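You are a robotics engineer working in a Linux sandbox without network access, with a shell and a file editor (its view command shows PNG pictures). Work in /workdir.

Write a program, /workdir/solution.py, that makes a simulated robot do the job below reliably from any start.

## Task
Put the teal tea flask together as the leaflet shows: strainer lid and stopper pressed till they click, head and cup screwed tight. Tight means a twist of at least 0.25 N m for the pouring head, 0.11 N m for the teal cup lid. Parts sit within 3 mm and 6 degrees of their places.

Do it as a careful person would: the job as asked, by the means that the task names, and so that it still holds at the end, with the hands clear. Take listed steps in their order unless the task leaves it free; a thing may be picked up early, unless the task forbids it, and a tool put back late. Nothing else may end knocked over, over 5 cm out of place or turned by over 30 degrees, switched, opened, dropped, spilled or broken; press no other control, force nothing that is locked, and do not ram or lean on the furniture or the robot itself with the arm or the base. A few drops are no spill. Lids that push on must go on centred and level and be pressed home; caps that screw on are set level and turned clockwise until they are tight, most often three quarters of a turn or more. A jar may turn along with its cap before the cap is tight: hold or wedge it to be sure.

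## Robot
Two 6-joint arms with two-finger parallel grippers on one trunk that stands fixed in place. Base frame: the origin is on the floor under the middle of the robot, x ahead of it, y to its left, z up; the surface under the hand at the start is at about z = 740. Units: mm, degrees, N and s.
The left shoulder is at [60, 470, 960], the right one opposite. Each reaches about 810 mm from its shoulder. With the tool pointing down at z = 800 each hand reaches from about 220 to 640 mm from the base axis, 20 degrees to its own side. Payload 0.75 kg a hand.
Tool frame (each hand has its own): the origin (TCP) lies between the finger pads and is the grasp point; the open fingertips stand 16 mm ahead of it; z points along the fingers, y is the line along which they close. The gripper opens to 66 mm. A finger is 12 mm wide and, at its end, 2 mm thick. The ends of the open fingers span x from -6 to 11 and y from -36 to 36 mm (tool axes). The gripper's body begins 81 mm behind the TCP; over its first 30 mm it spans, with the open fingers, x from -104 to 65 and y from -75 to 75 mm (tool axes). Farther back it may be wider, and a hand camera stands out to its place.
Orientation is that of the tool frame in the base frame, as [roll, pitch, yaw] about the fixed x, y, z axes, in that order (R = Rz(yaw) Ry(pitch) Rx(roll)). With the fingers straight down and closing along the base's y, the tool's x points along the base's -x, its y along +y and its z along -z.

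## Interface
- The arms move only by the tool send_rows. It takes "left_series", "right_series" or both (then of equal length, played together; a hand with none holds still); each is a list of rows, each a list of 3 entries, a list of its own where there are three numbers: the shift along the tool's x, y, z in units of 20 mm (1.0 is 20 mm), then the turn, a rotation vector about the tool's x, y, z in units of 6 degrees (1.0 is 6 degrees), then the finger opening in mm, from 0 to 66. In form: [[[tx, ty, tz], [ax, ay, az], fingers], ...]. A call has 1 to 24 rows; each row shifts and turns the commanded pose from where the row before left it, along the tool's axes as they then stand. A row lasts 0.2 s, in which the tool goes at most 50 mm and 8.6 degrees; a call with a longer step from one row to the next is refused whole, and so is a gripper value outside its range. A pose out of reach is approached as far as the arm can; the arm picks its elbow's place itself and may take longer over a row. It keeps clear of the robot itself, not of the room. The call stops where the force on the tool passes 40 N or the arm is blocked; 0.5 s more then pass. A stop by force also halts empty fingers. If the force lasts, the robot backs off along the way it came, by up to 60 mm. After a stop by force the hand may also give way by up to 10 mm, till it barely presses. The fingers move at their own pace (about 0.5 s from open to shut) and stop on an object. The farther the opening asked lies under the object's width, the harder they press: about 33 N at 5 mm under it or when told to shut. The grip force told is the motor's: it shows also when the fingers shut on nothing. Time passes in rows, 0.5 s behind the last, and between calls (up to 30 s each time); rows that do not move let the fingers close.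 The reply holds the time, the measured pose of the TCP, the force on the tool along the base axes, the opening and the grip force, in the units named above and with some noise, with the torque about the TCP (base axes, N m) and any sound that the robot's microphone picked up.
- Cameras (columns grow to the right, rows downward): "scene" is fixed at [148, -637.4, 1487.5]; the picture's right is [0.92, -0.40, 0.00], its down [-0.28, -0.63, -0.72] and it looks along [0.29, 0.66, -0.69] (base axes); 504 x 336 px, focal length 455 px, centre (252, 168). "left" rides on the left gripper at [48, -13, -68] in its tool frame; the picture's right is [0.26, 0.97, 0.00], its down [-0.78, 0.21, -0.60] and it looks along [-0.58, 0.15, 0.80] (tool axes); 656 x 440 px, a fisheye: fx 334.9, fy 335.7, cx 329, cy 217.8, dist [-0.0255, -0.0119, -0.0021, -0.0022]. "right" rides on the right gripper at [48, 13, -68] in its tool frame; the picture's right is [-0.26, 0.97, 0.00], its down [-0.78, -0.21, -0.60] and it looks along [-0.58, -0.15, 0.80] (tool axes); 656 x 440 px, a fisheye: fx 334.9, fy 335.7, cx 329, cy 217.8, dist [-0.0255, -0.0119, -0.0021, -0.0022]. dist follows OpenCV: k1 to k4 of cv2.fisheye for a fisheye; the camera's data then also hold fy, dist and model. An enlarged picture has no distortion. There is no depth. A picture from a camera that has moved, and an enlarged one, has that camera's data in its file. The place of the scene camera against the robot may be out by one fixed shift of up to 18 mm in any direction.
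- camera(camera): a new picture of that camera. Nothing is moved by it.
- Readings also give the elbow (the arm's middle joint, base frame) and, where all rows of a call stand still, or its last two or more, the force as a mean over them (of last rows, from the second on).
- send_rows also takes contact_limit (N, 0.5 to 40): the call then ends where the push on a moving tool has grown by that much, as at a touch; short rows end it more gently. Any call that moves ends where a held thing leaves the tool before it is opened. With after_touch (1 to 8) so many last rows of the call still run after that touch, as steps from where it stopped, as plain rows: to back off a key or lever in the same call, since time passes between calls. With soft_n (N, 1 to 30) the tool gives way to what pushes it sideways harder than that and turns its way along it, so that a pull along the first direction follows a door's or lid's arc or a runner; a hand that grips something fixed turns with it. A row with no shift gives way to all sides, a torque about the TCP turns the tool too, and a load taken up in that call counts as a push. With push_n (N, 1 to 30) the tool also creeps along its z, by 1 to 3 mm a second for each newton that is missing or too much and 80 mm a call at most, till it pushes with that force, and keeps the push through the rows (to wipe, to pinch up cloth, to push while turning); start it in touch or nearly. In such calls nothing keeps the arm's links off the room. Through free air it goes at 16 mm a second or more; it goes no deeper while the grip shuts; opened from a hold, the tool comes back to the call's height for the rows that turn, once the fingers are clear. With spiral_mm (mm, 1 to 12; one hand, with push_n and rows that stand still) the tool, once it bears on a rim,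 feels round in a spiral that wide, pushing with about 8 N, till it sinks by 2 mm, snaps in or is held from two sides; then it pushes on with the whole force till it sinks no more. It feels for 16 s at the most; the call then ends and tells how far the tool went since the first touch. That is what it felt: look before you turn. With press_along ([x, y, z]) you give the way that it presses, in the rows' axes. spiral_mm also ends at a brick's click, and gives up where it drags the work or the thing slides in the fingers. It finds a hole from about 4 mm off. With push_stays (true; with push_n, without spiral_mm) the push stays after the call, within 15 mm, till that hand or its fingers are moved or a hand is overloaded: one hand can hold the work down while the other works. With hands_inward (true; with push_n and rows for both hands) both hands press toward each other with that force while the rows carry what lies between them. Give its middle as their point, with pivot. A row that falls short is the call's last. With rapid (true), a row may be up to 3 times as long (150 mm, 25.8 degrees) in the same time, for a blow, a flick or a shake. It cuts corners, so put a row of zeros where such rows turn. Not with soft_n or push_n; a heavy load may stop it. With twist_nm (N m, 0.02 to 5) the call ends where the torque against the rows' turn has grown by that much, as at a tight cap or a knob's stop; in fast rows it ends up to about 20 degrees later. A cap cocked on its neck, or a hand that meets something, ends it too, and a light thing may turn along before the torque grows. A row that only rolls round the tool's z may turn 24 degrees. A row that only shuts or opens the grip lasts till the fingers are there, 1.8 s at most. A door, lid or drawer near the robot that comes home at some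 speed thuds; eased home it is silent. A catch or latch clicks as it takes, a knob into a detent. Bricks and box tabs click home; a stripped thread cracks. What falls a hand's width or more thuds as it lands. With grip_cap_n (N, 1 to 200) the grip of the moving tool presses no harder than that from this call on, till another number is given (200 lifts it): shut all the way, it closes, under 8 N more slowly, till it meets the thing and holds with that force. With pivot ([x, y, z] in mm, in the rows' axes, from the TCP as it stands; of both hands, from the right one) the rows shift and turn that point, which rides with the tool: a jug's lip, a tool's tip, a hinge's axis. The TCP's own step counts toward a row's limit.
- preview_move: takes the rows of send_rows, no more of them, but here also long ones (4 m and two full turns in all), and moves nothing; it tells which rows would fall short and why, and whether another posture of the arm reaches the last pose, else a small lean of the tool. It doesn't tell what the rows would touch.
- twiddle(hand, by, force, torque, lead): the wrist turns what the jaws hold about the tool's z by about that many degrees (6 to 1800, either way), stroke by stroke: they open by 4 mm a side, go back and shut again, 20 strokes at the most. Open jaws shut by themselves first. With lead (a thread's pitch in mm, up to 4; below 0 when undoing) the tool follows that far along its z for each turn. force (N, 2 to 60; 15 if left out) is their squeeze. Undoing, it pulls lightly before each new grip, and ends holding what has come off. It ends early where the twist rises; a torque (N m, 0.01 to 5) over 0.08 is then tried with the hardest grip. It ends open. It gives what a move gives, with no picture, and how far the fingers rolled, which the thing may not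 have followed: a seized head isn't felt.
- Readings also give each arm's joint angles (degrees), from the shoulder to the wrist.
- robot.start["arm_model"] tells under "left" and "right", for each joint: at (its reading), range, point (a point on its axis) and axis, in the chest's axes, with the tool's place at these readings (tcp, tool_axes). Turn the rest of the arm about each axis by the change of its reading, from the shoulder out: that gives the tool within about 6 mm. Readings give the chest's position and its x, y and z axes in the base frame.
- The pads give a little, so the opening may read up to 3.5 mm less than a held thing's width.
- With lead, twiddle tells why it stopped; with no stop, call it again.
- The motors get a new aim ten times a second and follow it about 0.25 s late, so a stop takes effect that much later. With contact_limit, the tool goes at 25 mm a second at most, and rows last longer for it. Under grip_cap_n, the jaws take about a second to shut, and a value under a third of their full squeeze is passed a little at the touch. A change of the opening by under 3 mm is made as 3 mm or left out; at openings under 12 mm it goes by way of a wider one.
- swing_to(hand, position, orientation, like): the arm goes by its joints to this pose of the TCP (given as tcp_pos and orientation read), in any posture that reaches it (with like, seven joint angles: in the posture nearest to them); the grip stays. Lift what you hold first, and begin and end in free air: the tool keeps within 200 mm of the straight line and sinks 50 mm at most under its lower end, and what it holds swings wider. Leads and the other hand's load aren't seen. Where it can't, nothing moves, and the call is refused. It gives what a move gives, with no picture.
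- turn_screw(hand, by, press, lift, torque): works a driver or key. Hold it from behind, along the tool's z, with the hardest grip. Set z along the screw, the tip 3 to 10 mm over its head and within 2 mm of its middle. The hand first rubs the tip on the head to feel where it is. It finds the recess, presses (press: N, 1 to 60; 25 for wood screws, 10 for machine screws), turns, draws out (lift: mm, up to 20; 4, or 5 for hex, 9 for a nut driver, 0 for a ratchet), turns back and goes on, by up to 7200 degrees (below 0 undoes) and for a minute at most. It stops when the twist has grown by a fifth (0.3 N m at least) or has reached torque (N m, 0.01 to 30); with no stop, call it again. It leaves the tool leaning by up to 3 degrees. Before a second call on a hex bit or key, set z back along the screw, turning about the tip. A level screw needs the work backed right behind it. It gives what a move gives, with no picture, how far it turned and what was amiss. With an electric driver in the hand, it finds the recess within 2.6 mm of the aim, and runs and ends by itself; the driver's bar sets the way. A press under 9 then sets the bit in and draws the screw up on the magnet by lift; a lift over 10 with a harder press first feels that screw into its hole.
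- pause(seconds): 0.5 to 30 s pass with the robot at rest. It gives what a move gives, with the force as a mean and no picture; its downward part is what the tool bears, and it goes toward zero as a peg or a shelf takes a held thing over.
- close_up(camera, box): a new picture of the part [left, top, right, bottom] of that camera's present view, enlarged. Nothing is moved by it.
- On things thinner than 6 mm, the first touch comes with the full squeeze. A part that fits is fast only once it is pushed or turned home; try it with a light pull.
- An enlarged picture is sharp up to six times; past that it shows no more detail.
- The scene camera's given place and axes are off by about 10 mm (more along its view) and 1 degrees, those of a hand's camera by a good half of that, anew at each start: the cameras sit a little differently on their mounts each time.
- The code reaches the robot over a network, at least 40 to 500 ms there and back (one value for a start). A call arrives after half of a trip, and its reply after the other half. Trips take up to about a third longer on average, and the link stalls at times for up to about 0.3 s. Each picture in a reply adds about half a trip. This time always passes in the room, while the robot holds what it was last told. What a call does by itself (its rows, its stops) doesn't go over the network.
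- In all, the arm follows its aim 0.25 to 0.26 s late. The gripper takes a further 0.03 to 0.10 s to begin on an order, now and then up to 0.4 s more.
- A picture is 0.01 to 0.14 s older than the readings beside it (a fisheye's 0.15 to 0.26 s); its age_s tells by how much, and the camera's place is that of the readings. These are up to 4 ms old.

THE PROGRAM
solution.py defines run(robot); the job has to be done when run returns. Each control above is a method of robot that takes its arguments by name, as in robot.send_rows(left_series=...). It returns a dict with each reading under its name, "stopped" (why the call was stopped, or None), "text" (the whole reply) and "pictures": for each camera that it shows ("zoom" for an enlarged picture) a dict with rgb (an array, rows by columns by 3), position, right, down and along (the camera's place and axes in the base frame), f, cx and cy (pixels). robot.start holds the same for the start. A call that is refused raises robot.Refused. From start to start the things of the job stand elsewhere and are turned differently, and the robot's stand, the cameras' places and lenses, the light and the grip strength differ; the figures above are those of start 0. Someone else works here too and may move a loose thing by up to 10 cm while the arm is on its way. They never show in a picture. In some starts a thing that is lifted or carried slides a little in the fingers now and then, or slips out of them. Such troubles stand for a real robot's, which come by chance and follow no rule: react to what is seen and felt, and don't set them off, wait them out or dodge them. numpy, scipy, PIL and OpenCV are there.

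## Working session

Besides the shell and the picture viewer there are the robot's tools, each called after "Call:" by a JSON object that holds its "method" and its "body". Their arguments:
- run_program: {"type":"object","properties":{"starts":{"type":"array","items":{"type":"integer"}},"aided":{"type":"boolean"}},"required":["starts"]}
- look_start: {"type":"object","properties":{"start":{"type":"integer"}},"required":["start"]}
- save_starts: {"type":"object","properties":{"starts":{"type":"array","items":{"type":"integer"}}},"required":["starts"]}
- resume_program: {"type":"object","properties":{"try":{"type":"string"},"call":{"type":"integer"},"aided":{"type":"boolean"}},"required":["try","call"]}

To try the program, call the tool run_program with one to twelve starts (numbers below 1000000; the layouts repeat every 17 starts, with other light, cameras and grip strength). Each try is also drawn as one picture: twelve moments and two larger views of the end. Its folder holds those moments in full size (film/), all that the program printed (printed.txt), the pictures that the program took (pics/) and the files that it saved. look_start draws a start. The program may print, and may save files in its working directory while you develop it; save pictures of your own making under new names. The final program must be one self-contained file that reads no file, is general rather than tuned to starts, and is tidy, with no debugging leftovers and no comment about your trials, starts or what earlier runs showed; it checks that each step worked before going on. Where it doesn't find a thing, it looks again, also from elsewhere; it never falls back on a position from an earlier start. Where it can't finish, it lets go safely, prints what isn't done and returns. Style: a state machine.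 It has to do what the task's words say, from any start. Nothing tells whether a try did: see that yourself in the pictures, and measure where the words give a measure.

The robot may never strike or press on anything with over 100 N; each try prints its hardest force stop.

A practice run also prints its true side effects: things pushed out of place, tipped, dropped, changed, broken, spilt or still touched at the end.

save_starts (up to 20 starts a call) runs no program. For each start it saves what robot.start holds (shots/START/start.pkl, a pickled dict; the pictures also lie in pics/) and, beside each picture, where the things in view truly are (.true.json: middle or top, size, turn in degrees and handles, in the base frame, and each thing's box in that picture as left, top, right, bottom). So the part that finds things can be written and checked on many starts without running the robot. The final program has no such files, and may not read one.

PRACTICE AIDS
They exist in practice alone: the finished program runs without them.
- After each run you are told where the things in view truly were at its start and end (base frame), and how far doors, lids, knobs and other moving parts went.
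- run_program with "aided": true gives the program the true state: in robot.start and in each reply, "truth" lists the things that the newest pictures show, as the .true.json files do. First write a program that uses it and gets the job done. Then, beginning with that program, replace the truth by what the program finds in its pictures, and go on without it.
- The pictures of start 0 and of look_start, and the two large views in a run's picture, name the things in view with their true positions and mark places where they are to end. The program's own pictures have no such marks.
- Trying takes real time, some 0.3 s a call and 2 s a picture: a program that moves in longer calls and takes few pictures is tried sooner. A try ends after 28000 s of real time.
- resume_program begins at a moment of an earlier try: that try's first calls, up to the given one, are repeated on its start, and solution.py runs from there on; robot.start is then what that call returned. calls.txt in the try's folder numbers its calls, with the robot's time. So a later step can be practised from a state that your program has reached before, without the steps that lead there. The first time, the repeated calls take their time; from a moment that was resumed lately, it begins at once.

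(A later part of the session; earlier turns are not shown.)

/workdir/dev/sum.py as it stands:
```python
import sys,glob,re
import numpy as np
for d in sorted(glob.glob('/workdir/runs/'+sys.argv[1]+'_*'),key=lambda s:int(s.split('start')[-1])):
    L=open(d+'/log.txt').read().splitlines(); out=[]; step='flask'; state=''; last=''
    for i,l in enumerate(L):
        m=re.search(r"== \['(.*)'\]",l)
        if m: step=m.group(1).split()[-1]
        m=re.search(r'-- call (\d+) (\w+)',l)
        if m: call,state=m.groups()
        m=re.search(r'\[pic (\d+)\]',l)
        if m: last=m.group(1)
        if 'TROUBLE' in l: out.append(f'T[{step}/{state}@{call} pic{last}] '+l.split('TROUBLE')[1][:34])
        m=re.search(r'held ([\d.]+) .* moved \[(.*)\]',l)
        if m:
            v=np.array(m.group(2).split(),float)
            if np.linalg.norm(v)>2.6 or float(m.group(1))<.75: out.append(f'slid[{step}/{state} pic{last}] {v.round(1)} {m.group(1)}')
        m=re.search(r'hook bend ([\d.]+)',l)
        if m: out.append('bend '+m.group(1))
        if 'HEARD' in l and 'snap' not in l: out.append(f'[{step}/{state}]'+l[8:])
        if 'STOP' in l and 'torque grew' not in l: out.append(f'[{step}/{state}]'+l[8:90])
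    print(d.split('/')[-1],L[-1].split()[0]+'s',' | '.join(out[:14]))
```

```bash
cd /workdir && sed -n 1,340p src/f_job.py
```

```text
# ----------------------------------------------------------------------- job

# Poses of the left hand from which the table is searched: x, y, z, yaw and pitch.
LOOKOUTS = [(400, 420, 1060, -90, -12), (400, 170, 1050, -110, 0), (350, 210, 1050, 70, 0), (290, 200, 1050, -15, -12),
            (490, 340, 1040, 0, -10), (450, 130, 1040, -160, 0), (330, 20, 1020, -60, 0)]
ROLL_AXIS = np.array([0.7, 0, TIPS[2]])
TRIES = 7       # troubles at one step of the job before it is given up
ERRANDS = 16    # how often parts may be moved about on the table in all


class Job:
    """The state machine: each state is a method that returns the next one, or raises Trouble."""

    def __init__(self, robot):
        self.robot = robot
        self.arms = [Arm(robot, side) for side in SIGN]
        self.marks, self.pairs = {}, []
        self.station, self.rest, self.loop = None, [], None
        self.step, self.troubles, self.errands, self.fastened = 0, 0, 0, False
        self.doubtful = set()   # parts that may have fallen over
        self.arm, self.pitch = self.arms[0], 0
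        self.errand = None      # a part that is being moved on the table
        self.held = None        # the part in the fingers, in the tool frame
        self.top = None         # the part that has been laid on the flask

    # what is known

    @property
    def name(self):
        return self.errand or ORDER[self.step]

    @property
    def part(self):
        return PARTS[self.name]

    @property
    def other(self):
        return self.arms[1 - self.arms.index(self.arm)]

    def flask(self):
        return Solid(stack(self.step), self.marks[FLASK].solid.foot)

    def layout(self):
        solids = {name: mark.solid for name, mark in self.marks.items()}
        return Layout(self.arms, self.step, solids, self.rest, self.loop)

    def others(self):
        """What stands on the table beside the part that is being worked on."""
        loose = [self.marks[name].solid for name in self.layout().loose() if name != self.name]
        return loose + [self.flask()] * (self.name != FLASK)

    def note(self, name, view, solid, untouched=True):
        """Takes a sighting of a part at rest into the calibration, and gives the part's pose after that."""
        sighting = Sighting(view, solid)
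        placed = sighting.placed(self.rest)
        if not untouched or np.linalg.norm(placed.foot - self.marks[name].solid.foot) > 11:
            self.marks[name] = Mark(placed)
        self.pairs.append((sighting, self.marks[name]))
        calibrate(self.arms, self.pairs, (8, 3, 3))
        log("   note", name, "score %.2f" % solid.score, sighting.terms(self.marks[name])[0], solid.foot, tilt(solid.axis))  #D
        return sighting.seen.carried(*view.arm.pose(view.q))

    def measure(self, arm, solid, span, slack, screens=(), axes=()):
        """Looks closely at a solid that should be within span of this place, and may have one of the other axes."""
        def merit(candidate):   # the stopper's outline is the same either way up, but not its height
            return candidate.score - 0.33 * (abs(at_rest(candidate, self.rest).middle[2] - candidate.middle[2]) > 4)

        view = arm.look([solid], span + 4 + 8 * bool(axes), screens)
        found = locate(view, solid, span, slack)
        for choice in (axes, ANY_AXIS) if axes else ():
            turned = [Solid(solid.shape, solid.middle - axis * solid.shape.height / 2, axis) for axis in choice]
            rough = [search(view, at_rest(guess, self.rest), span) for guess in turned]
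            for other in (locate(view, guess, 3, 6) for guess in sorted(rough, key=lambda guess: -guess.score)[:7]):
                log("      other %.2f %.2f vs %.2f" % (other.score, merit(other), found.score), other.axis, found.axis)  #D
                if merit(other) > merit(found) + 0.02:
                    found = other
            if found.score > 0.75:
                break
        shot(view, [found], "%.2f" % found.score)  #D
        keep(self, view, found)  #D
        if found.score < (0.45 if isinstance(solid.shape, Stack) else 0.6):
            raise Trouble("a part isn't where it was last seen")
        return view, found

    def measure_held(self, screens=()):
        """Finds the part in the fingers, also if it has slid or swung there."""
        expected = self.held.carried(*self.arm.pose())
        view = self.arm.look([expected], 14, screens)
        found = locate(view, expected, 6, 4)
        if found.score < 0.8:
            pinch = view.p + view.R @ (TIPS - [0, 0, 3])
            swings = [view.R @ spin(1, angle) @ view.R.T for angle in range(-24, 25, 8)]
            guesses = [expected.carried(pinch - swing @ pinch + slide * view.R[:, 2], swing)
                       for swing in swings for slide in (0, 8)]
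            found = max(found, *(locate(view, guess, 8, 6) for guess in guesses), key=lambda solid: solid.score)
        shot(view, [found], "held %.2f" % found.score)  #D
        keep(self, view, found)  #D
        log("   held %.2f" % found.score, found.within(view.p, view.R).foot, found.within(view.p, view.R).axis, self.arm.width, "moved", found.foot - expected.foot)  #D
        if found.score < 0.6:
            raise Trouble(f"the {self.name} isn't to be seen in the fingers")
        self.held = found.within(view.p, view.R)

    def check_flask(self):
        """Makes sure that the flask still stands under the held part."""
        view = self.arm.look([self.flask()], 8, [self.held.carried(*self.arm.pose())])
        found = fit(view, self.flask(), 0.5)
        shot(view, [found], "check %.2f" % found.score)  #D
        log("   check %.2f" % found.score, found.at(self.part.entry) - self.station - self.part.entry * UP, len(visible_contour(view, self.flask())[0]))  #D
        if found.score < 0.4:
            raise Caught("the flask isn't where it was last seen")

    def check_free(self):
        """Makes sure that the flask hasn't swung the part in the fingers."""
        free = self.held
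        self.measure_held([self.flask()])
        log("   swung", np.degrees(np.linalg.norm(free.axis - self.held.axis)))  #D
        if np.linalg.norm(free.axis - self.held.axis) > np.radians(8):
            raise Caught(f"the {self.name} has caught on the rim")
        if self.name == SEAL:   # it springs back
            self.held = free

    # getting about

    def over(self, arm, p, R, height):
        place = arm.over(p, R, height)
        if place is None:
            raise Infeasible(f"the {arm.side} arm can't rise there")
        return place

    def rise(self, arm, height):
        p, R = arm.pose()
        if p[2] < height - 5:
            try:
                arm.glide(self.over(arm, p, R, height), R, step=25)
            except Infeasible:
                arm.swing(lifted(arm.side, arm.q, height - p[2]))

    def park(self, arm):
        q = arm.joints_for(np.array([290, 430 * SIGN[arm.side], 1030.0]), leaning(0, 0))
        if np.abs(q - arm.q).max() > 5:
            self.rise(arm, 985)
            arm.swing(q)

    def travel(self, p, R):
        """Takes the working hand and its load to a pose, over the top of everything."""
        arm = self.arm
        tallest = max(60 if self.held and self.name == FLASK else stack(self.step).height,
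                      self.top.at(self.top.shape.height)[2] - TABLE if self.top else 0)
        ends = [self.held.foot, self.held.at(self.held.shape.height)] if self.held else [20 * UP]
        height = TABLE + tallest + 30 + np.linalg.norm(ends, axis=1).max()
        self.rise(arm, height)
        high = self.over(arm, p, R, height)
        arm.swing(arm.joints_for(high, R, arm.joints_for(p, R)[3]))
        if np.linalg.norm(high - p) > 3:
            arm.glide(p, R, step=20)
        arm.send([], 2)

    def pose_for(self, foot, dip=0.0):
        """The tool's pose that has the held part upright with its underside here; dip lowers a ring's far side."""
        R = outward(self.arm, foot, self.pitch)
        for _ in range(2):
            R = turn(np.cross(R @ self.held.axis, unit(UP + dip * R[:, 1] * SIGN[self.arm.side]))) @ R
        return foot - R @ self.held.foot, R

    def pose_over(self, height, beyond=0.0, dip=0.0):
        """That pose for this height over the station, or so far beyond it as seen from the fingers."""
        away = outward(self.arm, self.station, 0)[:, 1] * SIGN[self.arm.side]
        return self.pose_for(self.station + height * UP + beyond * away, dip)

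    def bring(self, pose, across, along):
        self.arm.glide(*pose, step=4, rest=3)
        self.arm.settle(*pose, self.held.foot, across, along)

    def squeeze(self, width, force):
        self.arm.set_grip(0, force)
        if not max(width - 4.5, 1.5) < self.arm.width < width + 2:
            raise Trouble(f"the fingers didn't close on the {self.name}")

    def set_down(self):
        """Puts the held part down in a free place, upright if the hand can do that, and looks how it rests."""
        arm, name = self.arm, self.name
        with suppress(Trouble):
            self.measure_held()
        landing = self.layout().landing(name, arm, self.held, self.station)
        if landing is None:
            raise Trouble(f"there is no room to put the {name} down")
        place, R = landing
        log("   landing", name, place, "tool", R[:, 2], "part", R @ self.held.axis)  #D
        self.travel(self.held.carried(np.zeros(3), R).resting(place, TABLE).foot - R @ self.held.foot + 70 * UP, R)
        with suppress(Trouble):
            self.measure_held()
        if tilt(R @ self.held.axis) < 4:
            R = toward(R @ self.held.axis).T @ R
        solid = self.held.carried(np.zeros(3), R).resting(place, TABLE)
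        p = solid.foot - R @ self.held.foot
        if not floats(p[2] + 4, R, arm.width):
            raise Trouble(f"the {name} has swung in the fingers")
        arm.glide(p + 8 * UP, R, rest=3)
        arm.glide(p - (0 if name in RINGS else 3) * UP, R, step=3, rest=3)
        arm.set_grip(opening_for(arm.width))
        self.held = None
        self.doubtful.add(name)
        arm.glide(p - STANDOFF * R[:, 2], R, rest=4)
        expected = Solid(solid.shape, place) if tilt(solid.axis) < 60 else solid
        self.note(name, *self.measure(arm, expected, 14, 3, self.others(), [UP, *fallen_axes(name)]), False)

    def lower(self):
        """Lowers the held part right where it is, till it or the hand touches something."""
        p, R = self.arm.pose()
        solid = self.held.carried(p, R)
        drop = solid.resting(solid.middle, TABLE).foot - solid.foot
        with suppress(Trouble):
            self.arm.send([self.arm.joints_for(p + drop, R, self.arm.q[3])], contact_limit=8)

    def use_nearer_hand(self):
        self.arm = min(self.arms, key=lambda arm: np.linalg.norm(self.station - SHOULDER[arm.side]))
        self.park(self.other)

    def come_over(self, solid, R, opening, height, point, screens=()):
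        """Measures the flask or the part on it, and brings a point of the working hand to this height on that."""
        arm = self.arm
        arm.set_grip(OPEN)
        self.travel(solid.at(solid.shape.height + 18) - R @ point, R)
        p = self.measure(arm, solid, 8, 1.5, screens)[1].at(height) - R @ point
        arm.set_grip(opening)
        arm.glide(p, R, step=8, rest=3)
        arm.settle(p, R, point, 0.7, 1.8)
        return p

    def clear_hands(self):
        """Opens both hands, backs them off the way their fingers point, the upright one first, and parks them."""
        self.held = None
        for arm in sorted(self.arms, key=lambda arm: arm.pose()[1][2, 2]):
            p, R = arm.pose()
            if p[2] < 980:
                arm.set_grip(min(arm.width + 16, OPEN))
                with suppress(Infeasible):
                    arm.glide(self.over(arm, p - (75 if tilt(-R[:, 2]) > 60 else 35) * R[:, 2], R, 0), R)
            self.park(arm)

    # states

    def prepare(self):
        """Learns how each camera sits on its hand."""
        for arm in self.arms:
            self.park(arm)
            if self.troubles:
                arm.roll(20 * self.troubles, 20, rest=2)
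            pictures = []
            for opening in (30, OPEN):
                arm.set_grip(opening)
                reply = self.robot.close_up(camera=arm.side, box=[160, 90, 500, 330])
                pictures.append((reply["pictures"]["zoom"], arm.width))
            if arm.find_fingertips(pictures) < 0.7:
                raise Trouble(f"the {arm.side} camera doesn't show the fingertips clearly")
        return self.survey

    def look_round(self, lookouts):
        """Whole pictures of the table from these poses of either hand."""
        views = []
        for arm in self.arms:
            sign = SIGN[arm.side]
            arm.set_grip(OPEN)
            for x, y, z, yaw, pitch in lookouts:
                yaw += 12 * (self.troubles % 3)
                arm.swing(arm.joints_for(np.array([x, y * sign, z], float), leaning(yaw * sign, pitch)))
                arm.send([], 2)
                views.append(arm.overview())
                keep(self, views[-1], None)  #D
            self.park(arm)
        return views

    def sight(self, views, name, shape):
        """For each view, its sightings of a part, the best first; a doubtful part is sought in all its poses."""
        fallen = name in self.doubtful and (name != FLASK or not self.step)
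        places = likely_places(views, name) if fallen else ()
        for view in views:
            found = detect(view, name, shape) + (detect(view, name, shape, fallen_axes(name)) if fallen else [])
            for place in places:
                found += detect(view, name, shape, fallen_axes(name, True), place=place)
            for step in (self.step - 1, self.step) if name == FLASK and self.step > 5 else ():
                found += detect(view, ORDER[step], stack(step + 1), raised=PARTS[ORDER[step]].seat)
            yield [Sighting(view, solid) for solid in sorted(found, key=lambda solid: -solid.score)]

    def survey(self):
        """Finds the flask and the loose parts from several sides, and with them the errors of the arms' readings."""
        shapes = {**{name: SHAPES[name] for name in ORDER[self.step + bool(self.top):]}, FLASK: stack(self.step)}
        detections, earlier, known = {name: [] for name in shapes}, self.pairs, self.marks
        for lookouts in (LOOKOUTS[:4], LOOKOUTS[4:]):
            views = self.look_round(lookouts)
            for name, shape in shapes.items():
                detections[name] += self.sight(views, name, shape)
            for reach in (70, 25, 8):
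                chosen = agree(detections, self.rest, reach)
                self.marks = {name: Mark(Solid(shapes[name], solid.foot, solid.axis))
                              for name, (solid, _) in chosen.items()}
                self.pairs = earlier + [(s, self.marks[name]) for name, (_, group) in chosen.items() for s in group]
                calibrate(self.arms, self.pairs, (30, 10, 5, 3, 3))
            log("survey", {k: (len(g), *f.middle[:2].round().tolist(), *([round(tilt(f.axis)), round(heading(f.axis))] if tilt(f.axis) > 1 else [])) for k, (f, g) in chosen.items()})  #D
            if len(chosen) == len(shapes) and min(len(group) for _, group in chosen.values()) > 1:
                break
        later = {name: known[name] for name in ORDER[self.step + 1:] if name in known and self.step}
        self.marks = {**later, **self.marks}
        missing = [name for name in shapes if name not in self.marks]
        self.doubtful.update(missing)
        if missing and (not self.step or missing != [self.name]):
            raise Trouble("not found: " + ", ".join(missing))
        if not self.step:
            return self.plan
        self.station = self.marks[FLASK].solid.foot
        unsure = self.name not in chosen or (len(chosen[self.name][1]) < 3 and self.troubles % 2)
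        return self.inspect if unsure or self.top else self.arrange

    def plan(self):
        """Chooses where the flask is put together."""
        seal, ring = (self.marks[name].solid.foot for name in RINGS)
        self.loop = unit((ring - seal) * [1, 1, 0])
        self.rest = [[*(seal + self.loop * along)[:2], 21, REST_TOP + 6] for along in range(-15, 135, 20)]
        layout = self.layout()
        self.station = max([layout.solids[FLASK].foot] * (FLASK not in layout.fallen()) + STATIONS, key=layout.rate)
        log("station", self.station, layout.rate(self.station), layout.crowd(self.station), [arm.errors for arm in self.arms])  #D
        return self.arrange

    def arrange(self):
        """Has fallen parts stood up; before the job, has the station cleared and the flask brought there."""
        layout = self.layout()
        errands = layout.fallen()
        if not self.step:
            astray = np.linalg.norm(layout.solids[FLASK].foot - self.station) > 10
            errands += layout.crowd(self.station) + [FLASK] * int(astray)
        self.errand = next(iter(errands), None)
        return self.take if self.errand or self.step else self.advance

    def advance(self):
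        self.step, self.troubles, self.fastened, self.top = self.step + 1, 0, False, None
        self.doubtful.clear()
        log("==", ORDER[self.step:][:1])  #D
        return self.take if self.step < len(ORDER) else self.finish
```

```bash
cd /workdir && sed -n 340,661p src/f_job.py; cat src/y_run.py; cat dev/expS.py dev/expT.py
```

```text
        return self.take if self.step < len(ORDER) else self.finish

    def take(self):
        """Takes a part from the table, or off the flask if it lies there badly."""
        name, layout, planned = self.name, self.layout(), self.top or self.marks[self.name].solid
        grip = layout.grip(name, self.station, self.top) if self.errand in (None, FLASK) else NO_GRIP
        if grip.arm is None and not self.top:
            self.errand, grip = name, layout.grip_aside(name)
        if grip.arm is None:
            blocker = None if self.top else layout.blocker(name)
            if blocker is None:
                raise Trouble(f"no hand has room to take the {name}")
            log("   blocker", blocker)  #D
            self.errand = blocker
            return self.take
        _, arm, R, self.pitch, height, point, width = grip
        log("   grip", name, arm.side, "score %.0f yaw %.0f pitch %d" % (_, heading(-R[:, 0]), self.pitch), "errand" * bool(self.errand), R[:, 2], width)  #D
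        self.arm, screens, slack = arm, self.others(), 5 if self.top or name in self.doubtful else 1
        self.park(self.other)
        arm.set_grip(opening_for(width))
        self.travel(planned.at(height) - R @ point - STANDOFF * R[:, 2], R)
        axes = [UP, *fallen_axes(name)] if name in self.doubtful and not self.top else ()
        view, solid = self.measure(arm, planned, 14, slack, screens, axes)
        if not self.top:
            solid = self.note(name, view, solid, name not in self.doubtful)
        if name == CARRY_RING:
            self.loop = loop_direction(arm.overview(), solid)
            log("   loop", heading(self.loop), R[:, 1] @ self.loop)  #D
        if (name == CARRY_RING and abs(R[:, 1] @ self.loop) > 0.6) or (axes and solid.axis @ planned.axis < 0.97):
            return self.again(self.arrange)
        if tilt(solid.axis) > 4:
            R = turn(np.cross(planned.axis, solid.axis)) @ R
        p = solid.at(height) - R @ point - (solid.shape.height - height + 12) * R[:, 2]
        arm.glide(p, R, rest=3)
        arm.settle(p, R, TIPS, 1.5, 3)
        solid = self.measure(arm, solid, 4, 1, screens)[1]
        p = solid.at(height) - R @ point
        arm.glide(p, R, step=6, rest=3)
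        arm.settle(p, R, TIPS, 1.5, 0.6 if name == SEAL else 1.2)
        held = solid.within(*arm.pose())
        self.squeeze(width, self.part.grip)
        log("   gripped", arm.width, arm.reply[arm.side + "_grasp_force"], held.foot, held.axis)  #D
        self.held, self.top = held.moved([0, point[1] - held.middle[1], 0]), None
        arm.glide(self.over(arm, p + 70 * UP, R, 0), R)
        return self.put_down if self.errand else self.align

    def put_down(self):
        self.set_down()
        self.errands += 1
        return self.arrange if self.errands < ERRANDS else self.finish

    def align(self):
        """Measures the held part and the flask in one pose, and brings the part over its place."""
        arm, part, flask = self.arm, self.part, self.flask()
        p, R = self.pose_for(flask.at(flask.shape.height + 25))
        self.travel(p + 65 * R[:, 1] * SIGN[arm.side] - (part.tips + 25) * R[:, 2] * [1, 1, 0], R)
        self.measure_held()
        flask = self.note(FLASK, *self.measure(arm, flask, 12, 0.5, [self.held.carried(*arm.pose())]), False)
        self.station = flask.at(part.entry) - part.entry * UP
        arm.glide(*self.pose_over(flask.shape.height + 22))
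        if self.name in RINGS:
            return self.hook
        arm.glide(*self.pose_over(part.entry + 13), step=8, rest=3)
        self.measure_held()
        self.check_flask()
        self.bring(self.pose_over(part.entry + 4), 0.45, 2)
        return self.insert

    def hook(self):
        """Dips a ring's far side behind the neck, draws it against the neck and lays its near side over."""
        arm, rim, dip = self.arm, self.part.entry, RINGS[self.name]
        arm.glide(*self.pose_over(rim + 16, 3, dip), step=6, rest=3)
        self.measure_held()
        self.check_flask()
        self.bring(self.pose_over(rim + 9, 3, dip), 0.7, 2)
        self.bring(self.pose_over(rim - 0.5, 3, dip), 1, 1.2)
        self.check_free()
        self.bring(self.pose_over(rim - 0.5, -1.2, dip), 0.8, 1.5)
        if self.name == CARRY_RING:
            arm.glide(*self.pose_over(rim - 6.5, -1), step=2, rest=3)
            log("   hooked", self.held.carried(*arm.pose()).foot - self.station, arm.pose()[1][:, 1] * SIGN[arm.side])  #D
            shot(arm.look([self.held.carried(*arm.pose())], 14), [self.held.carried(*arm.pose())], "hooked")  #D
            return self.insert
        p, R = self.pose_over(self.part.letgo, -2, 0.12)
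        p[2] += max(TABLE + rim + 0.2 - (p + FINGER[:3] @ R.T)[:, 2].min(), 0)     # the inner finger stays over the rim
        self.bring((p, R), 1.2, 0.7)
        log("   hooked", self.held.carried(*arm.pose()).foot - self.station, arm.pose()[1][:, 1] * SIGN[arm.side], "tip", (arm.pose()[0] + FINGER[:3] @ arm.pose()[1].T)[:, 2].min() - TABLE - rim)  #D
        shot(arm.look([self.held.carried(*arm.pose())], 14), [self.held.carried(*arm.pose())], "hooked")  #D
        return self.release

    def insert(self):
        """Lowers the part in stages, to where it belongs or to where it is well on and goes no farther."""
        arm, part = self.arm, self.part
        first, arm.snapped = max(part.entry - 10, part.letgo), False
        for height in np.linspace(first, part.letgo, int(np.ceil((first - part.letgo) / 22)) + 1):
            before = arm.force  #D
            arm.glide(*self.pose_over(height), step=4, rest=3)
            short = self.held.carried(*arm.pose()).foot - self.station - height * UP
            log("   lowered", height, short, arm.force - before, arm.width)  #D
            if short[2] > 6 and height == first:
                raise Caught(f"the {self.name} doesn't go on")
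            if short[2] > 6:
                break
            if height == first and first > part.letgo and self.name not in CAPS:
                self.check_free()
        self.fastened = arm.snapped and self.name in CLICKS
        if self.fastened:
            print(f"The {self.name} has clicked.")
        return self.release

    def release(self):
        arm, part = self.arm, self.part
        self.top = self.held.carried(*arm.pose())
        arm.set_grip(min(part.width + 16, OPEN))
        self.held = None
        p, R = arm.pose()
        arm.glide(self.over(arm, p + (part.entry - part.letgo + 30) * UP, R, 0), R)
        return self.inspect

    def find_top(self, view, flask):
        """The part as it lies on the flask: in or over its place, or cocked on the neck."""
        part, shape = self.part, SHAPES[self.name]
        view.screens = view.screens + [flask]
        whole = len(visible_contour(view, Solid(shape, flask.at(part.seat)))[0]) + 1

        def merit(solid):
            return solid.score * min(len(visible_contour(view, solid)[0]) / whole + 0.1, 1)

        heights = np.linspace(part.seat, part.entry, int((part.entry - part.seat) / 12) + 3)
        fits = [fit(view, Solid(shape, flask.at(part.seat + rise)), 2, 5) for rise in (-1.5, 0, 1.5, 3, 4.5, 6)]
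        fits += [fit(view, Solid(shape, flask.at(height)), 4) for height in heights]
        if max(map(merit, fits)) < 0.75:
            fits += [locate(view, Solid(shape, flask.at(part.entry)), 8, 4)]
            fits += [fit(view, Solid(shape, flask.at(part.entry - drop) + shift * way, UP + slope * way), 8)
                     for way in CIRCLE for drop, shift, slope in COCKED]
        top = max(fits, key=merit)
        top.score = merit(top)
        return top

    def inspect(self):
        """Measures how the part lies on the flask, and decides what it still needs."""
        if not serves(self.arm, self.station + 160 * UP, 0):
            self.use_nearer_hand()
        arm, part, shape, flask = self.arm, self.part, SHAPES[self.name], self.flask()
        R = outward(arm, self.station, 0)
        self.top = Solid(shape, flask.at(part.entry))
        arm.set_grip(OPEN)
        self.travel(self.over(arm, self.top.at(shape.height + 35) + 45 * R[:, 0], R, 0), R)
        top = Solid(shape, flask.at(part.seat))
        view = arm.look([flask, self.top], 8)
        fingers = view.screens
        for _ in range(2):
            view.screens = fingers + [top]
            flask = locate(view, flask, 6, 0.5)
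            view.screens = fingers
            top = self.find_top(view, flask)
        proud = top.foot[2] - flask.foot[2] - part.seat
        shot(view, [top], "inspect %.2f %.2f" % (flask.score, top.score))  #D
        keep(self, view, top)  #D
        log("   inspect", flask.foot, "%.2f" % flask.score, top.foot - flask.at(part.seat), "tilt", tilt(top.axis), "%.2f" % top.score, self.fastened)  #D
        if flask.score < 0.45 or top.score < 0.62 or proud < -3.5:
            self.top = None
            raise Trouble(f"the {self.name} isn't to be seen on the flask")
        self.top, self.station = top, np.r_[flask.foot[:2], TABLE]
        self.marks[FLASK] = Mark(Solid(flask.shape, self.station))
        level, loose = tilt(top.axis) < 4, self.name in CLICKS or self.name in CAPS
        if level and (proud < 3.2 if self.fastened else proud < 2.3 and not loose):
            return self.advance
        if self.fastened:
            self.fastened = False
            raise Trouble(f"the {self.name} isn't home")
        if level and self.name in CLICKS and proud < 4.2:
            return self.press
        if level and self.name in CAPS and proud < 8.5:
            return self.hold
        round_neck = self.name in RINGS and part.seat + proud + 0.38 * tilt(top.axis) < part.entry + 2
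        if round_neck and self.name == SEAL:
            return self.advance     # the carry ring takes it down
        return self.again(self.comb if round_neck and self.troubles % 3 < 2 else self.take)

    def comb(self):
        """Strokes the carry ring down to its place if it has stuck, with one fingertip on its high side."""
        self.use_nearer_hand()
        arm, part, R = self.arm, self.part, outward(self.arm, self.station, 0)
        if tilt(self.top.axis) > 4:
            R = spin(2, wrap(2 * (heading(self.top.axis) - heading(R[:, 1]))) / 2) @ R
        start = part.entry + 13
        p = self.come_over(self.flask(), R, 45, start, TIPS, [self.top])
        for height in np.linspace(part.entry - 2, part.seat + self.top.shape.height, 3):
            arm.glide(p + (height - start) * UP, R, step=3, rest=3)
            log("   combed", height, arm.pose()[0] - p - (height - start) * UP, arm.force)  #D
            if arm.pose()[0][2] > p[2] + height - start + 6:
                break
        arm.set_grip(OPEN)
        arm.glide(p + 10 * UP, R)
        return self.inspect

    def press(self):
        """Presses on the part with both fingertips, harder and harder, till it clicks."""
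        self.use_nearer_hand()
        arm, (opening, face) = self.arm, CLICKS[self.name]
        R = outward(arm, self.station, 0)
        p = self.come_over(self.top, R, opening, face + 4, TIPS)
        arm.snapped = False
        arm.glide(p - 5.5 * UP, R, step=2)
        touch = arm.aim.copy()
        try:
            for force in (8, 15, 21, 27, 33, 52):
                arm.send([touch + arm.pressing(force, TIPS)], 2)
                log("   press", force, arm.pose()[0] - p, arm.force, arm.snapped)  #D
                if arm.snapped:
                    break
            arm.send([touch], 1)
        except Stopped:
            arm.send([], 2)
        self.fastened = arm.snapped
        arm.glide(p + 25 * UP, R)
        if not self.fastened:
            raise Trouble(f"the {self.name} hasn't clicked")
        print(f"The {self.name} has clicked.")
        arm.set_grip(OPEN)
        return self.inspect

    def hold(self):
        """Grips the flask's body from the side, and brings the other hand round the cap."""
        flask = self.flask()
        holder, R = self.layout().hold()[1:3]
        if holder is None:
            raise Trouble("no hand has room to hold the flask")
        for arm in self.arms:
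            self.park(arm)
        p = flask.at(HOLD_HEIGHT) - R @ HOLD_POINT
        holder.set_grip(OPEN)
        holder.swing(holder.joints_for(p - 90 * R[:, 2] + (150 + 25 * (self.troubles % 4)) * UP, R))
        holder.glide(p - 75 * R[:, 2] + 12 * UP, R, step=15, rest=4)
        flask = self.measure(holder, flask, 10, 1, [self.top])[1]
        log("   holder sees", holder.side, heading(R[:, 2]), flask.foot - self.station, flask.axis, flask.score)  #D
        p = flask.at(HOLD_HEIGHT) - R @ HOLD_POINT
        holder.glide(p - 40 * R[:, 2], R, rest=3)
        holder.settle(p - 40 * R[:, 2], R, TIPS, 2, 3)
        holder.glide(p, R, step=10, rest=3)
        holder.settle(p, R, TIPS, 1.2, 2)
        holder.set_grip(0)
        log("   holding", holder.width, holder.force, holder.q, holder.pose()[0] - p)  #D
        if not 48 < holder.width < 54:
            raise Trouble("the fingers didn't close on the flask's body")
        self.arm = self.arms[1 - self.arms.index(holder)]
        self.come_over(self.top, outward(self.arm, self.station, 0), OPEN, self.part.tips + 2, ROLL_AXIS)
        return self.screw

    def screw(self):
        """Runs the cap down in long strokes with a light grip, and tightens it wherever it resists."""
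        arm, (tight, light, firm) = self.arm, CAPS[self.name]
        for _ in range(6):
            arm.set_grip(OPEN)
            arm.roll(-158 - arm.q[5], 22)
            arm.roll(6, 3, rest=2)
            friction = max(arm.twist, 0.04)
            log("   stroke", arm.pose()[0], "friction", arm.twist)  #D
            self.squeeze(self.part.width, light)
            try:
                arm.roll(275, 12, LEAD, twist_nm=0.08)
                resists = arm.twist > friction + 0.08
            except Stopped:
                resists = True
            log("   turned to", arm.q[5], arm.twist, arm.width, arm.force)  #D
            twist = self.tighten(friction + tight + SPARE_TWIST, firm) if resists else None
            if twist:
                print(f"The {self.name} is tight at {twist - friction:.2f} N m.")
                self.fastened = True
                self.clear_hands()
                return self.inspect
        raise Trouble(f"the {self.name} doesn't get tight")

    def tighten(self, goal, grip):
        """Turns on in small steps till the mean of three readings of the twist is at the goal; gives that, or None."""
        arm, start, twists = self.arm, self.arm.q[5], [0, 0, 0]
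        arm.set_grip(0, grip)
        while np.mean(twists[-3:]) < goal:
            if arm.q[5] > min(start + 25, 160) or len(twists) > 25:
                return None
            arm.roll(np.clip((goal + 0.1 - twists[-1]) * 6, 0.4, 2.5), 3, rest=2)
            twists.append(arm.twist)
            log("   tighten", arm.q[5], "twist %.2f" % arm.twist, "goal %.2f" % goal, "holder", arm.reply[self.other.side + "_torque"][2], "grip", arm.reply[arm.side + "_grasp_force"], arm.width)  #D
        return np.mean(twists[-3:])

    def recover(self):
        """Puts a held part down in a free place, clears the hands and starts the step again with a search."""
        for arm in self.arms:
            arm.send([], 12)
            with suppress(Infeasible):
                arm.aim_at(arm.q, np.zeros(6))
        holding = self.held and self.arm.width > 1.5
        if holding and self.troubles < TRIES + 2:
            self.set_down()
        elif holding:
            self.lower()
        self.clear_hands()
        self.errand = None
        if self.troubles >= TRIES or self.step == len(ORDER):
            return self.report
        return self.survey if self.marks else self.prepare

    def finish(self):
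        self.clear_hands()
        return self.report

    def report(self):
        left = ORDER[max(self.step, 1):]
        print("Not done: " + ", ".join(left) if left else "The flask is put together.")

    def again(self, state):
        """Counts a trouble, and goes on with this state unless there have been too many."""
        self.troubles += 1
        return state if self.troubles < TRIES else self.recover if self.troubles < TRIES + 4 else self.report

    def after(self, trouble):
        """The state that follows a trouble."""
        print(f"Trouble: {trouble}")
        log("TROUBLE", trouble)  #D
        self.doubtful.update([self.errand] if self.errand else ORDER[self.step:][:1])
        return self.again(self.align if isinstance(trouble, Caught) and self.troubles % 3 < 2 else self.recover)


def run(robot):
    robot = _Calls(robot)  #D
    if RESUME: return dev_run(*restore(robot, which_state(robot)))  #D
    job = Job(robot)
    state = job.prepare
    return dev_run(job, state)  #D
    while state:
        try:
            state = state()
        except Exception as trouble:    # whatever has gone wrong, the hands must still let go safely
            state = job.after(trouble)


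RESUME = ["054_start210:552", "054_start205:460", "054_start206:275", "054_start201:295"]
def HACK(job, state):
    adv = Job.advance
    def advance(self):
        adv(self); print("step made good"); self.clear_hands()
    Job.advance = advance


def HACK(job, state):
    """deliberate drops while carrying, to practise the recovery"""
    rng = np.random.default_rng(int(abs(job.robot.start["left_tcp_pos"][0] * 10 + job.robot.start["right_tcp_pos"][1] * 1000)))
    steps = sorted(rng.choice([0, 1, 2, 3, 4, 4, 5, 6, 6, 7, 8, 8], 3, replace=False)); todo = set(steps); log("drops at", steps)
    def wrap_state(name):
        plain = getattr(Job, name)
        def state(self):
            if self.step in todo and self.held:
                todo.discard(self.step); arm = self.arm; p, R = arm.pose(); how = rng.integers(3)
                if how: self.rise(arm, TABLE + (stack(self.step).height if self.step else 60) + 50 + np.linalg.norm(self.held.foot))
                p, R = arm.pose(); way = (self.station - p) * [1, 1, 0]
                if how == 2: arm.glide(self.over(arm, p + way * rng.uniform(.2, .6), R, 0), R, step=30)
                p, R = arm.pose(); log("DROP", self.name, "how", how, self.held.carried(p, R).foot)
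                arm.grip = min(arm.width + 5, OPEN)
                with suppress(Trouble): arm.glide(self.over(arm, p + 30 * unit(way) * (how > 0) + 25 * UP, R, 0), R, step=8, rest=4)
                arm.set_grip(OPEN); arm.send([], 3); self.held = None
                raise Stopped("dropped on purpose")
            return plain(self)
        state.__name__ = name; setattr(Job, name, state)
    wrap_state("align"); wrap_state("put_down")
    adv = Job.advance
    def advance(self):
        nxt = adv(self)
        if self.step > max(steps): print("all drops made good"); self.clear_hands(); return None
        return nxt
    Job.advance = advance
```

```bash
cd /workdir && cat src/c_arm.py; cat dev/build.py dev/lint.py; cat dev/lab.py | head -60
```

```text
# ---------------------------------------------------------------------- arms

OPEN = 66.0
TIPS = np.array([3.3, 0.0, 16.0])       # the point between the fingertips, in the tool frame
STIFFNESS = np.array([100.0, 280, 230, 80, 100, 10])    # N m for each radian
CAMERA_PLACE = {side: np.array([47.5, -12.5 * sign, -67.25]) for side, sign in SIGN.items()}
CAMERA_AXES = {side: Rotation.from_matrix([[0.2567 * sign, 0.9665, 0], [-0.7751, 0.206 * sign, -0.5973],
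                                           [-0.5773, 0.1531 * sign, 0.802]]).as_matrix()
               for side, sign in SIGN.items()}
# One finger, y counted from its gripping face: the corners of its tip, then points farther back.
FINGER = np.array([[8.0, 0, 15.95], [8.45, 1.85, 15.7], [-1.4, -0.1, 15.7], [-21.3, 5.55, -40],
                   [17.8, 22.3, -30], [17.1, 5.0, -30], [-1.4, 1.85, 15.7], [-21.3, 26, -40]])
FINGER_ROOT = np.array([[x, y, z] for x, z in ((17, -30), (23, -48), (23, -75), (-32, -75), (-21, -40))
                        for y in (8, 33)], float)


def finger_points(points, which, opening):
    return (points + [0, opening / 2, 0]) * [1, which, 1]


def finger_edges(opening):
    """Points on the outlines of both fingers, with tangents that have the finger on one side."""
    points, tangents = [], []
    for which in (-1, 1):
        corners = finger_points(FINGER, which, opening)
        for a, b, first, last, count, way in ((0, 2, 0.1, 0.9, 14, 1), (2, 3, 0.02, 0.8, 30, 1),
                                              (1, 4, 0.03, 0.8, 26, -1)):
            line = corners[b] - corners[a]
            points.append(corners[a] + np.linspace(first, last, count)[:, None] * line)
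            tangents.append(np.tile(unit(line) * way * which, (count, 1)))
    return np.vstack(points), np.vstack(tangents)


def lag(side, q, ways):
    """By how much the joints stay off their aims after moving the given ways (-1, 0 or 1)."""
    lever = gravity_levers(side, q)
    sag = np.array([0, 0.08 + 2.9 * lever[1], 0.25, 0, 0.05 + 1.7 * lever[4], 0])
    friction = np.array([0.12, 0.42 + 1.3 * lever[1], 0.3, 0.18, 0.2, 0.2])
    return sag - friction * ways


class Arm:
    """One arm with its camera. Poses are true ones: the readings less the errors learnt so far."""

    def __init__(self, robot, side):
        self.robot, self.side = robot, side
        self.errors = np.zeros(11)      # six joint offsets, three sags, two leans of the tool
        self.mount = np.zeros(6)        # how the camera sits off its given place
        self.grip, self.ways, self.snapped = OPEN, np.zeros(6), False
        self.lens = robot.start["pictures"][side]
        self.read(robot.start)
        self.aim = self.q.copy()

    def read(self, reply):
        q = np.delete(reply[self.side + "_joint angles"], 2) * self.mirror()
        rates = np.radians(jacobian(self.side, q))
        miss = reply[self.side + "_tcp_pos"] - forward(self.side, q)[0]
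        self.q = q + rates.T @ np.linalg.solve(rates @ rates.T + 4 * np.eye(3), miss)
        self.width = reply[self.side + "_gripper_width"]
        self.force = np.array(reply.get(self.side + "_mean force", reply[self.side + "_contact_force"]))  #D
        self.twist = -forward(self.side, self.q)[1][:, 2] @ reply[self.side + "_torque"]
        self.snapped |= any(word in str(reply.get("heard")) for word in ("snap", "click"))
        if reply.get("heard"): log("   HEARD", reply["heard"])  #D
        self.reply = reply  #D

    def call(self, control, **arguments):
        """Uses a control of the robot that moves this arm."""
        try:
            reply = control(**arguments)
        except self.robot.Refused as refusal:
            raise Infeasible(f"the {self.side} arm refused a move: {refusal}") from None
        self.read(reply)
        if reply["stopped"]:
            log("   STOP", self.side, reply["stopped"], self.force, self.width)  #D
            self.aim, self.ways = self.q.copy(), np.zeros(6)
            raise Stopped(f"the {self.side} arm was {reply['stopped']}")

    def mirror(self):
        return np.array([-SIGN[self.side], 1, 1, -SIGN[self.side], 1, -SIGN[self.side]])

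    def offsets(self, q):
        offsets = self.errors[:6].copy()
        offsets[[1, 2, 4]] += self.errors[6:9] * gravity_levers(self.side, q)[[1, 2, 4]]
        return offsets

    def pose(self, q=None):
        q = self.q if q is None else q
        p, R = forward(self.side, q + self.offsets(q))
        return p, R @ turn(np.radians([*self.errors[9:], 0]))

    def solve(self, p, R, roll=0.0, margin=4):
        """The joint readings at which the tool truly has this pose, or None if they come so near their limits."""
        q = inverse(self.side, p, R @ turn(-np.radians([*self.errors[9:], 0])), roll)
        if q is None:
            return None
        q = q - self.offsets(q)
        return q if ((q > JOINT_LOW + margin) & (q < JOINT_HIGH - margin)).all() else None

    def joints_for(self, p, R, roll=0.0):
        q = self.solve(p, R, roll, 0)
        if q is None:
            raise Infeasible(f"a pose is out of the {self.side} arm's reach")
        return q

    def over(self, p, R, height):
        """A reachable place at this height over p, drawn toward the shoulder as far as needed, or None."""
        inward = unit((SHOULDER[self.side] - p) * [1, 1, 0])
        places = (np.r_[p[:2], max(p[2], height)] + pull * inward for pull in range(0, 150, 10))
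        return next((place for place in places if self.solve(place - 8 * inward, R) is not None), None)

    # moving

    def send(self, aims, rest=0, **options):
        """Plays joint aims as rows, then rests for so many rows."""
        rows = []
        for aim in aims:
            (p0, R0), (p1, R1) = forward(self.side, self.aim), forward(self.side, aim)
            angle = Rotation.from_matrix(R0.T @ R1).magnitude()
            count = int(max(np.linalg.norm(p1 - p0) / 40, np.degrees(angle) / 7.5)) + 1
            for between in np.linspace(self.aim, aim, count + 1)[1:]:
                p1, R1 = forward(self.side, between)
                roll = Rotation.from_matrix(R0.T @ R1).as_rotvec(degrees=True)
                rows.append([(R0.T @ (p1 - p0) / 20).tolist(), (roll / 6).tolist(), self.grip])
                p0, R0 = p1, R1
            self.aim = np.array(aim)
        self.play(rows + [[[0, 0, 0], [0, 0, 0], self.grip]] * rest, **options)

    def play(self, rows, **options):
        for first in range(0, len(rows), 24):
            self.call(self.robot.send_rows, **{self.side + "_series": rows[first:first + 24]}, **options)

    def swing(self, q):
        """Goes through free air by the joints; in rows if the tool would bow down or the robot finds no way."""
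        path = np.linspace(self.q, q, 16)
        heights = np.array([self.pose(between)[0][2] for between in path])
        sags = (min(heights[0], heights[-1]) - heights).clip(0)
        ways = np.sign(q - self.q) * (np.abs(q - self.q) > 0.5)
        if sags.max() < 20:
            with suppress(Infeasible):
                return self.aim_at(q, ways)
        log("   by rows", self.q, q, sags.max())  #D
        path = [lifted(self.side, between, sag) for between, sag in zip(path, sags)]
        self.send([between - lag(self.side, between, ways) for between in path], 2)
        log("   got to", self.q)  #D
        self.aim_at(q, ways)

    def aim_at(self, q, ways):
        """Gives the joints their aims outright, so that these are known again even after a stop."""
        aim = q - lag(self.side, q, ways)
        p, R = forward(self.side, aim)
        self.call(self.robot.swing_to, hand=self.side, position=p.tolist(),
                  orientation=Rotation.from_matrix(R).as_euler("xyz", degrees=True).tolist(),
                  like=np.insert(aim * self.mirror(), 2, 0).tolist())
        self.aim, self.ways = aim, ways

    def roll(self, degrees, pace, lead=0.0, rest=0, **options):
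        """Turns the tool clockwise about its z by so many degrees a row, and follows a thread's lead."""
        count, (p, R) = int(abs(degrees) / pace) + 1, forward(self.side, self.aim)
        advance = lead * degrees / 360
        aim = inverse(self.side, p + advance * R[:, 2], R @ spin(2, degrees), self.aim[3])
        self.aim = self.aim + [0, 0, 0, 0, 0, degrees] if aim is None else aim
        self.play([[[0, 0, advance / count / 20], [0, 0, degrees / count / 6], self.grip]] * count
                  + [[[0, 0, 0], [0, 0, 0], self.grip]] * rest, **options)

    def miss(self, q, p, R, point):
        """How far a point of the tool and the tool's axes are at q from this pose, and how the joints change that."""
        now_p, now_R = self.pose(q)
        lean = Rotation.from_matrix(R @ now_R.T).as_rotvec(degrees=True)
        rates = np.vstack([np.radians(jacobian(self.side, q, now_p + now_R @ point)), chain(self.side, q)[3].T])
        return np.r_[p + R @ point - now_p - now_R @ point, lean], rates

    def follow(self, q, p, R):
        """The joints for a pose near that of q; with a straight wrist the tool leans rather than the forearm whirls."""
        if abs(q[4]) > 15:
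            return self.joints_for(p, R, q[3])
        for _ in range(3):
            miss, rates = self.miss(q, p, R, TIPS)
            q = q + np.linalg.solve(rates.T @ rates + 0.02 * np.eye(6), rates.T @ miss)
        return q.clip(JOINT_LOW, JOINT_HIGH)

    def glide(self, p, R, step=12.0, rest=2):
        """Goes in a straight line; each joint's aim leads by that joint's friction."""
        p0, R0 = self.pose()
        roll = Rotation.from_matrix(R0.T @ R).as_rotvec()
        count = int(max(np.linalg.norm(p - p0) / step, np.degrees(np.linalg.norm(roll)) / 6)) + 1
        path = [self.q]
        for share in np.linspace(0, 1, count + 1)[1:]:
            path.append(self.follow(path[-1], p0 + (p - p0) * share, R0 @ turn(roll * share)))
        ways = np.clip(np.diff(path, axis=0) * count / 0.4, -1, 1)
        aims = [q - lag(self.side, q, w) for q, w in zip(path, [ways[0], *ways])]
        self.ways = ways[-1]
        self.send(aims, rest)
        if np.linalg.norm(self.pose()[0] - p) > 18:
            self.aim = self.q - lag(self.side, self.q, 0)
            raise Trouble(f"the {self.side} hand has fallen short of its place")

    def settle(self, p, R, point, across, along):
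        """Nudges the lighter joints till a point that rides with the tool is where this pose has it."""
        weights = 1 / np.array([across / 2, across / 2, along, 0.4, 0.4, 2]) ** 2
        stiffness = 1 / np.array([0.2, 1e-3, 0.5, 0.3, 0.5, 1e-3]) ** 2
        for attempt in range(14):
            miss, rates = self.miss(self.q, p, R, point)
            log("      settle", miss)  #D
            if max(np.hypot(*miss[:2]) / across, abs(miss[2]) / along) < 1 + 0.12 * attempt:
                return
            if np.linalg.norm(miss[:3]) > max(14 - 2 * attempt, 6):
                break
            step = np.linalg.solve(rates.T * weights @ rates + np.diag(stiffness), rates.T * weights @ miss)
            ways = np.where(np.abs(step) > 0.03, np.sign(step), self.ways)
            turnabout = lag(self.side, self.q, ways) - lag(self.side, self.q, self.ways)
            self.ways = ways
            self.send([self.aim + 0.8 * step - 0.5 * turnabout], 5)
        raise Trouble(f"the {self.side} hand doesn't get to its place")

    def pressing(self, force, point):
        """How far the aims must lead for a point of the tool to press straight down with this force."""
        p, R = self.pose()
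        return np.degrees(-force * jacobian(self.side, self.q, p + R @ point)[2] / 1000 / STIFFNESS)

    def set_grip(self, opening, force=200):
        self.grip = float(opening)
        self.send([], 1, grip_cap_n=force)

    # looking

    def view(self, picture, screens=()):
        """Gives a picture of this arm's camera its true place, with the fingers as screens."""
        given_R = np.array([picture["right"], picture["down"], picture["along"]]).T @ CAMERA_AXES[self.side]
        given_R = Rotation.from_matrix(given_R).as_matrix()
        (read_p, read_R), (true_p, true_R) = forward(self.side, self.q), self.pose()
        fix = true_R @ read_R.T
        p = true_p + fix @ (picture["position"] - given_R @ CAMERA_PLACE[self.side] - read_p)
        view = self.view_from(p, fix @ given_R, picture, screens)
        view.arm, view.q = self, self.q.copy()
        view.screens += [Block(finger_points(piece, which, self.width) @ view.R.T + p)
                         for piece in (FINGER, FINGER_ROOT) for which in (-1, 1)]
        return view

    def view_from(self, p, R, picture, screens=()):
        view = View(picture, p + R @ (CAMERA_PLACE[self.side] + self.mount[:3]),
                    CAMERA_AXES[self.side] @ turn(self.mount[3:]).T @ R.T, screens)
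        view.p, view.R = p, R
        return view

    def overview(self):
        return self.view(self.robot.camera(camera=self.side)["pictures"][self.side])

    def look(self, solids, margin, screens=()):
        """An enlarged picture of the solids with so much room round them."""
        wide = self.view_from(*self.pose(), self.lens)
        pixels = wide.project(np.vstack([s.at(z) + (s.shape.radius + margin) * CIRCLE @ s.frame.T for s in solids
                                         for z in (-margin / 2, s.shape.height + margin / 2)]))
        size = np.array(wide.image.shape[1::-1])
        low = np.clip(pixels.min(0), [50, 0], size - [110, 60])
        high = np.clip(pixels.max(0), low + 60, size - [50, 0])
        box = [int(v) for v in (*low, *high)]
        return self.view(self.robot.close_up(camera=self.side, box=box)["pictures"]["zoom"], screens)

    def find_fingertips(self, pictures):
        """Learns how the camera sits on its mount from pictures of the fingers at known openings."""
        self.mount = np.zeros(6)
        steps = np.arange(-22.5, 23, 1.5)
        shifts = np.stack(np.meshgrid(steps, steps, steps), -1).reshape(-1, 3)
        votes = 0
        for picture, opening in pictures:
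            view, (points, tangents) = self.view_from(np.zeros(3), np.eye(3), picture), finger_edges(opening)
            grey = cv2.GaussianBlur(np.log(picture["rgb"].sum(2, dtype=np.float32) + 30), (0, 0), view.f / 130)
            slope = np.dstack([cv2.Sobel(grey, cv2.CV_32F, *d) for d in ((1, 0), (0, 1))]) * view.f / 1040
            for point, tangent in zip(points[::2], tangents[::2]):
                pixels, _, across = view.trace(point - shifts, tangent)
                inside = view.inside(pixels)
                found = slope[tuple((pixels * inside[:, None]).round().astype(int).T[::-1])]
                size = np.linalg.norm(found, axis=1) + 1e-6
                votes = votes + inside * (-(found * across).sum(1) / size).clip(0) ** 8 * size / (size + 0.1)
        self.mount[:3] = shifts[votes.argmax()]
        prior = 1 / np.array([8, 8, 8, 0.008, 0.008, 0.008]) ** 2
        for reach, width in ((10, 4), (6, 2), (4, 1), (3, 0.7)):
            found = []
            for picture, opening in pictures:
                view, (points, tangents) = self.view_from(np.zeros(3), np.eye(3), picture), finger_edges(opening)
                shown = view.shows(points)
                motions = [*-np.eye(3), *(np.cross(points[shown] - view.eye, axis) for axis in np.eye(3))]
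                found.append(view.edges(points[shown], tangents[shown], motions, reach))
            motion, score = snap(*(np.vstack(part) for part in zip(*found)), width, prior, self.mount)
            self.mount += motion
        return score

import sys,glob
# usage: build.py [extra files...]  (dev build) | build.py final
args=sys.argv[1:]
final=args==['final']
fs=sorted(glob.glob('/workdir/src/[a-y]_*.py'))
if not final and args and args[0].startswith('upto='): fs=[f for f in fs if f.split('/')[-1][0]<=args[0][5]]; args=args[1:]
s=''.join(open(f).read() for f in fs+([] if final else args))
if final: s=''.join(l for l in s.splitlines(True) if not l.rstrip().endswith('#D'))
open('/workdir/solution.py','w').write(s.rstrip()+'\n')
compile(s,'solution.py','exec')
import ast,re,collections
s=open('/workdir/solution.py').read(); t=ast.parse(s)
for i,l in enumerate(s.splitlines(),1):
    if len(l)>120: print('long',i,len(l),l.strip()[:150])
    if l!=l.rstrip(): print('trail',i)
words=collections.Counter(re.findall(r'\w+',s))
for n in ast.walk(t):
    if isinstance(n,(ast.FunctionDef,ast.ClassDef)) and words[n.name]<2 and not n.name.startswith('__') and n.name!='run': print('unused def',n.name)
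    if isinstance(n,ast.Attribute) and isinstance(n.ctx,ast.Store) and not any(isinstance(m,ast.Attribute) and m.attr==n.attr and isinstance(m.ctx,ast.Load) for m in ast.walk(t)): print('unused attr',n.attr)
    if isinstance(n,ast.FunctionDef):
        st={m.id for m in ast.walk(n) if isinstance(m,ast.Name) and isinstance(m.ctx,ast.Store)}|{a.arg for a in n.args.args}
        ld={m.id for m in ast.walk(n) if isinstance(m,ast.Name) and isinstance(m.ctx,ast.Load)}
        for x in st-ld-{'_','self'}: print('unused local',n.name,x)
loads={m.id for m in ast.walk(t) if isinstance(m,ast.Name) and isinstance(m.ctx,ast.Load)}
stores={m.id for m in ast.walk(t) if isinstance(m,ast.Name) and isinstance(m.ctx,ast.Store)}|{a.arg for m in ast.walk(t) if isinstance(m,ast.arguments) for a in m.args+([m.vararg] if m.vararg else [])+([m.kwarg] if m.kwarg else [])}|{n.name for n in ast.walk(t) if isinstance(n,(ast.FunctionDef,ast.ClassDef,ast.ExceptHandler))}|{a.asname or a.name for n in ast.walk(t) if isinstance(n,(ast.Import,ast.ImportFrom)) for a in n.names}
import builtins
print('undefined',loads-stores-set(dir(builtins))); print('unused',{x for x in stores-loads if x and x.isupper()})
"""offline helper: from lab import *; V=views('024_start3'); view,solid=mk(V[i])"""
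import sys,glob,pickle,types,time,os
_src=''.join(open(f).read() for f in sorted(glob.glob('/workdir/src/[a-x]_*.py')))
exec(compile(_src,'src','exec'))
np.set_printoptions(linewidth=220, suppress=True, precision=2)
def log(*a): pass
def shot(*a): pass
def keep(*a): pass
sys.path.insert(0,'/workdir/dev')
from mont import mont
def views(run): return pickle.load(open(sorted(glob.glob('/workdir/runs/*'+run))[-1]+'/views.pkl','rb'))
def pic(V,n): return [v for v in V if v['n']==n and 'dist' not in v['pic']][0]
def mkarm(side):
    a=Arm.__new__(Arm); a.side=side; a.errors=np.zeros(11); a.mount=np.zeros(6); return a
def mk(v,arm=None):
    a=arm or mkarm(v['side']); a.errors=v['errors']; a.mount=v['mount']; a.q=v['q']; a.width=v['width']
    p=dict(v['pic']); p['rgb']=cv2.imdecode(p['rgb'],1); w=v['what']
    shape=SHAPES[w] if isinstance(w,str) else Stack([(SHAPES[n],h) for n,h in w])
    s=Solid(shape,v['foot'],v['axis']); s.score=v['score']
    return a.view(p),s
def draw(view,solids,label=''):
    im=np.ascontiguousarray(view.picture['rgb']).copy()
    for s in solids:
        pts=visible_contour(view,s,2)[0]
        for u in view.project(pts) if len(pts) else (): cv2.circle(im,(int(round(u[0])),int(round(u[1]))),1,(255,255,0),-1)
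    cv2.putText(im,label,(4,24),0,.7,(0,255,0),2,cv2.LINE_AA)
    S=max(im.shape[:2]); return cv2.copyMakeBorder(im,0,S-im.shape[0],0,S-im.shape[1],cv2.BORDER_CONSTANT)
```

```bash
cd /workdir && ls runs | tail -30; ls runs/056_start205; cat runs/056_start205/printed.txt | cut -c1-220 | tail -40; python3 dev/sum.py 056 2>&1 | tail -30 | cut -c1-220
```

```text
050_start121
050_start122
050_start123
050_start124
050_start125
050_start126
050_start127
050_start128
050_start129
050_start130
050_start131
051_start123
052_start123
053_start123
054_start200
054_start201
054_start202
054_start203
054_start204
054_start205
054_start206
054_start207
054_start208
054_start209
054_start210
054_start211
055_start210
056_start205
057_start206
058_start201
calls.txt
film
film.png
log.txt
pics
printed.txt
s001.jpg
solution.py
st0460.pkl
st0488.pkl
st0492.pkl
st0520.pkl
st0524.pkl
st0552.pkl
st0556.pkl
st0584.pkl
st0589.pkl
st0597.pkl
st0625.pkl
st0629.pkl
views.pkl
Trouble: no hand has room to take the red stopper
Trouble: no hand has room to take the red stopper
Trouble: no hand has room to take the red stopper
Trouble: no hand has room to take the red stopper
Trouble: no hand has room to take the red stopper
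Not done: red stopper, cup lid
056_start205 1780s T[flask/take@488 pic]  no hand has room to take the red  | T[flask/take@520 pic]  no hand has room to take the red  | T[flask/take@552 pic]  no hand has room to take the red  | T[flask/take@589 pic1]  
```

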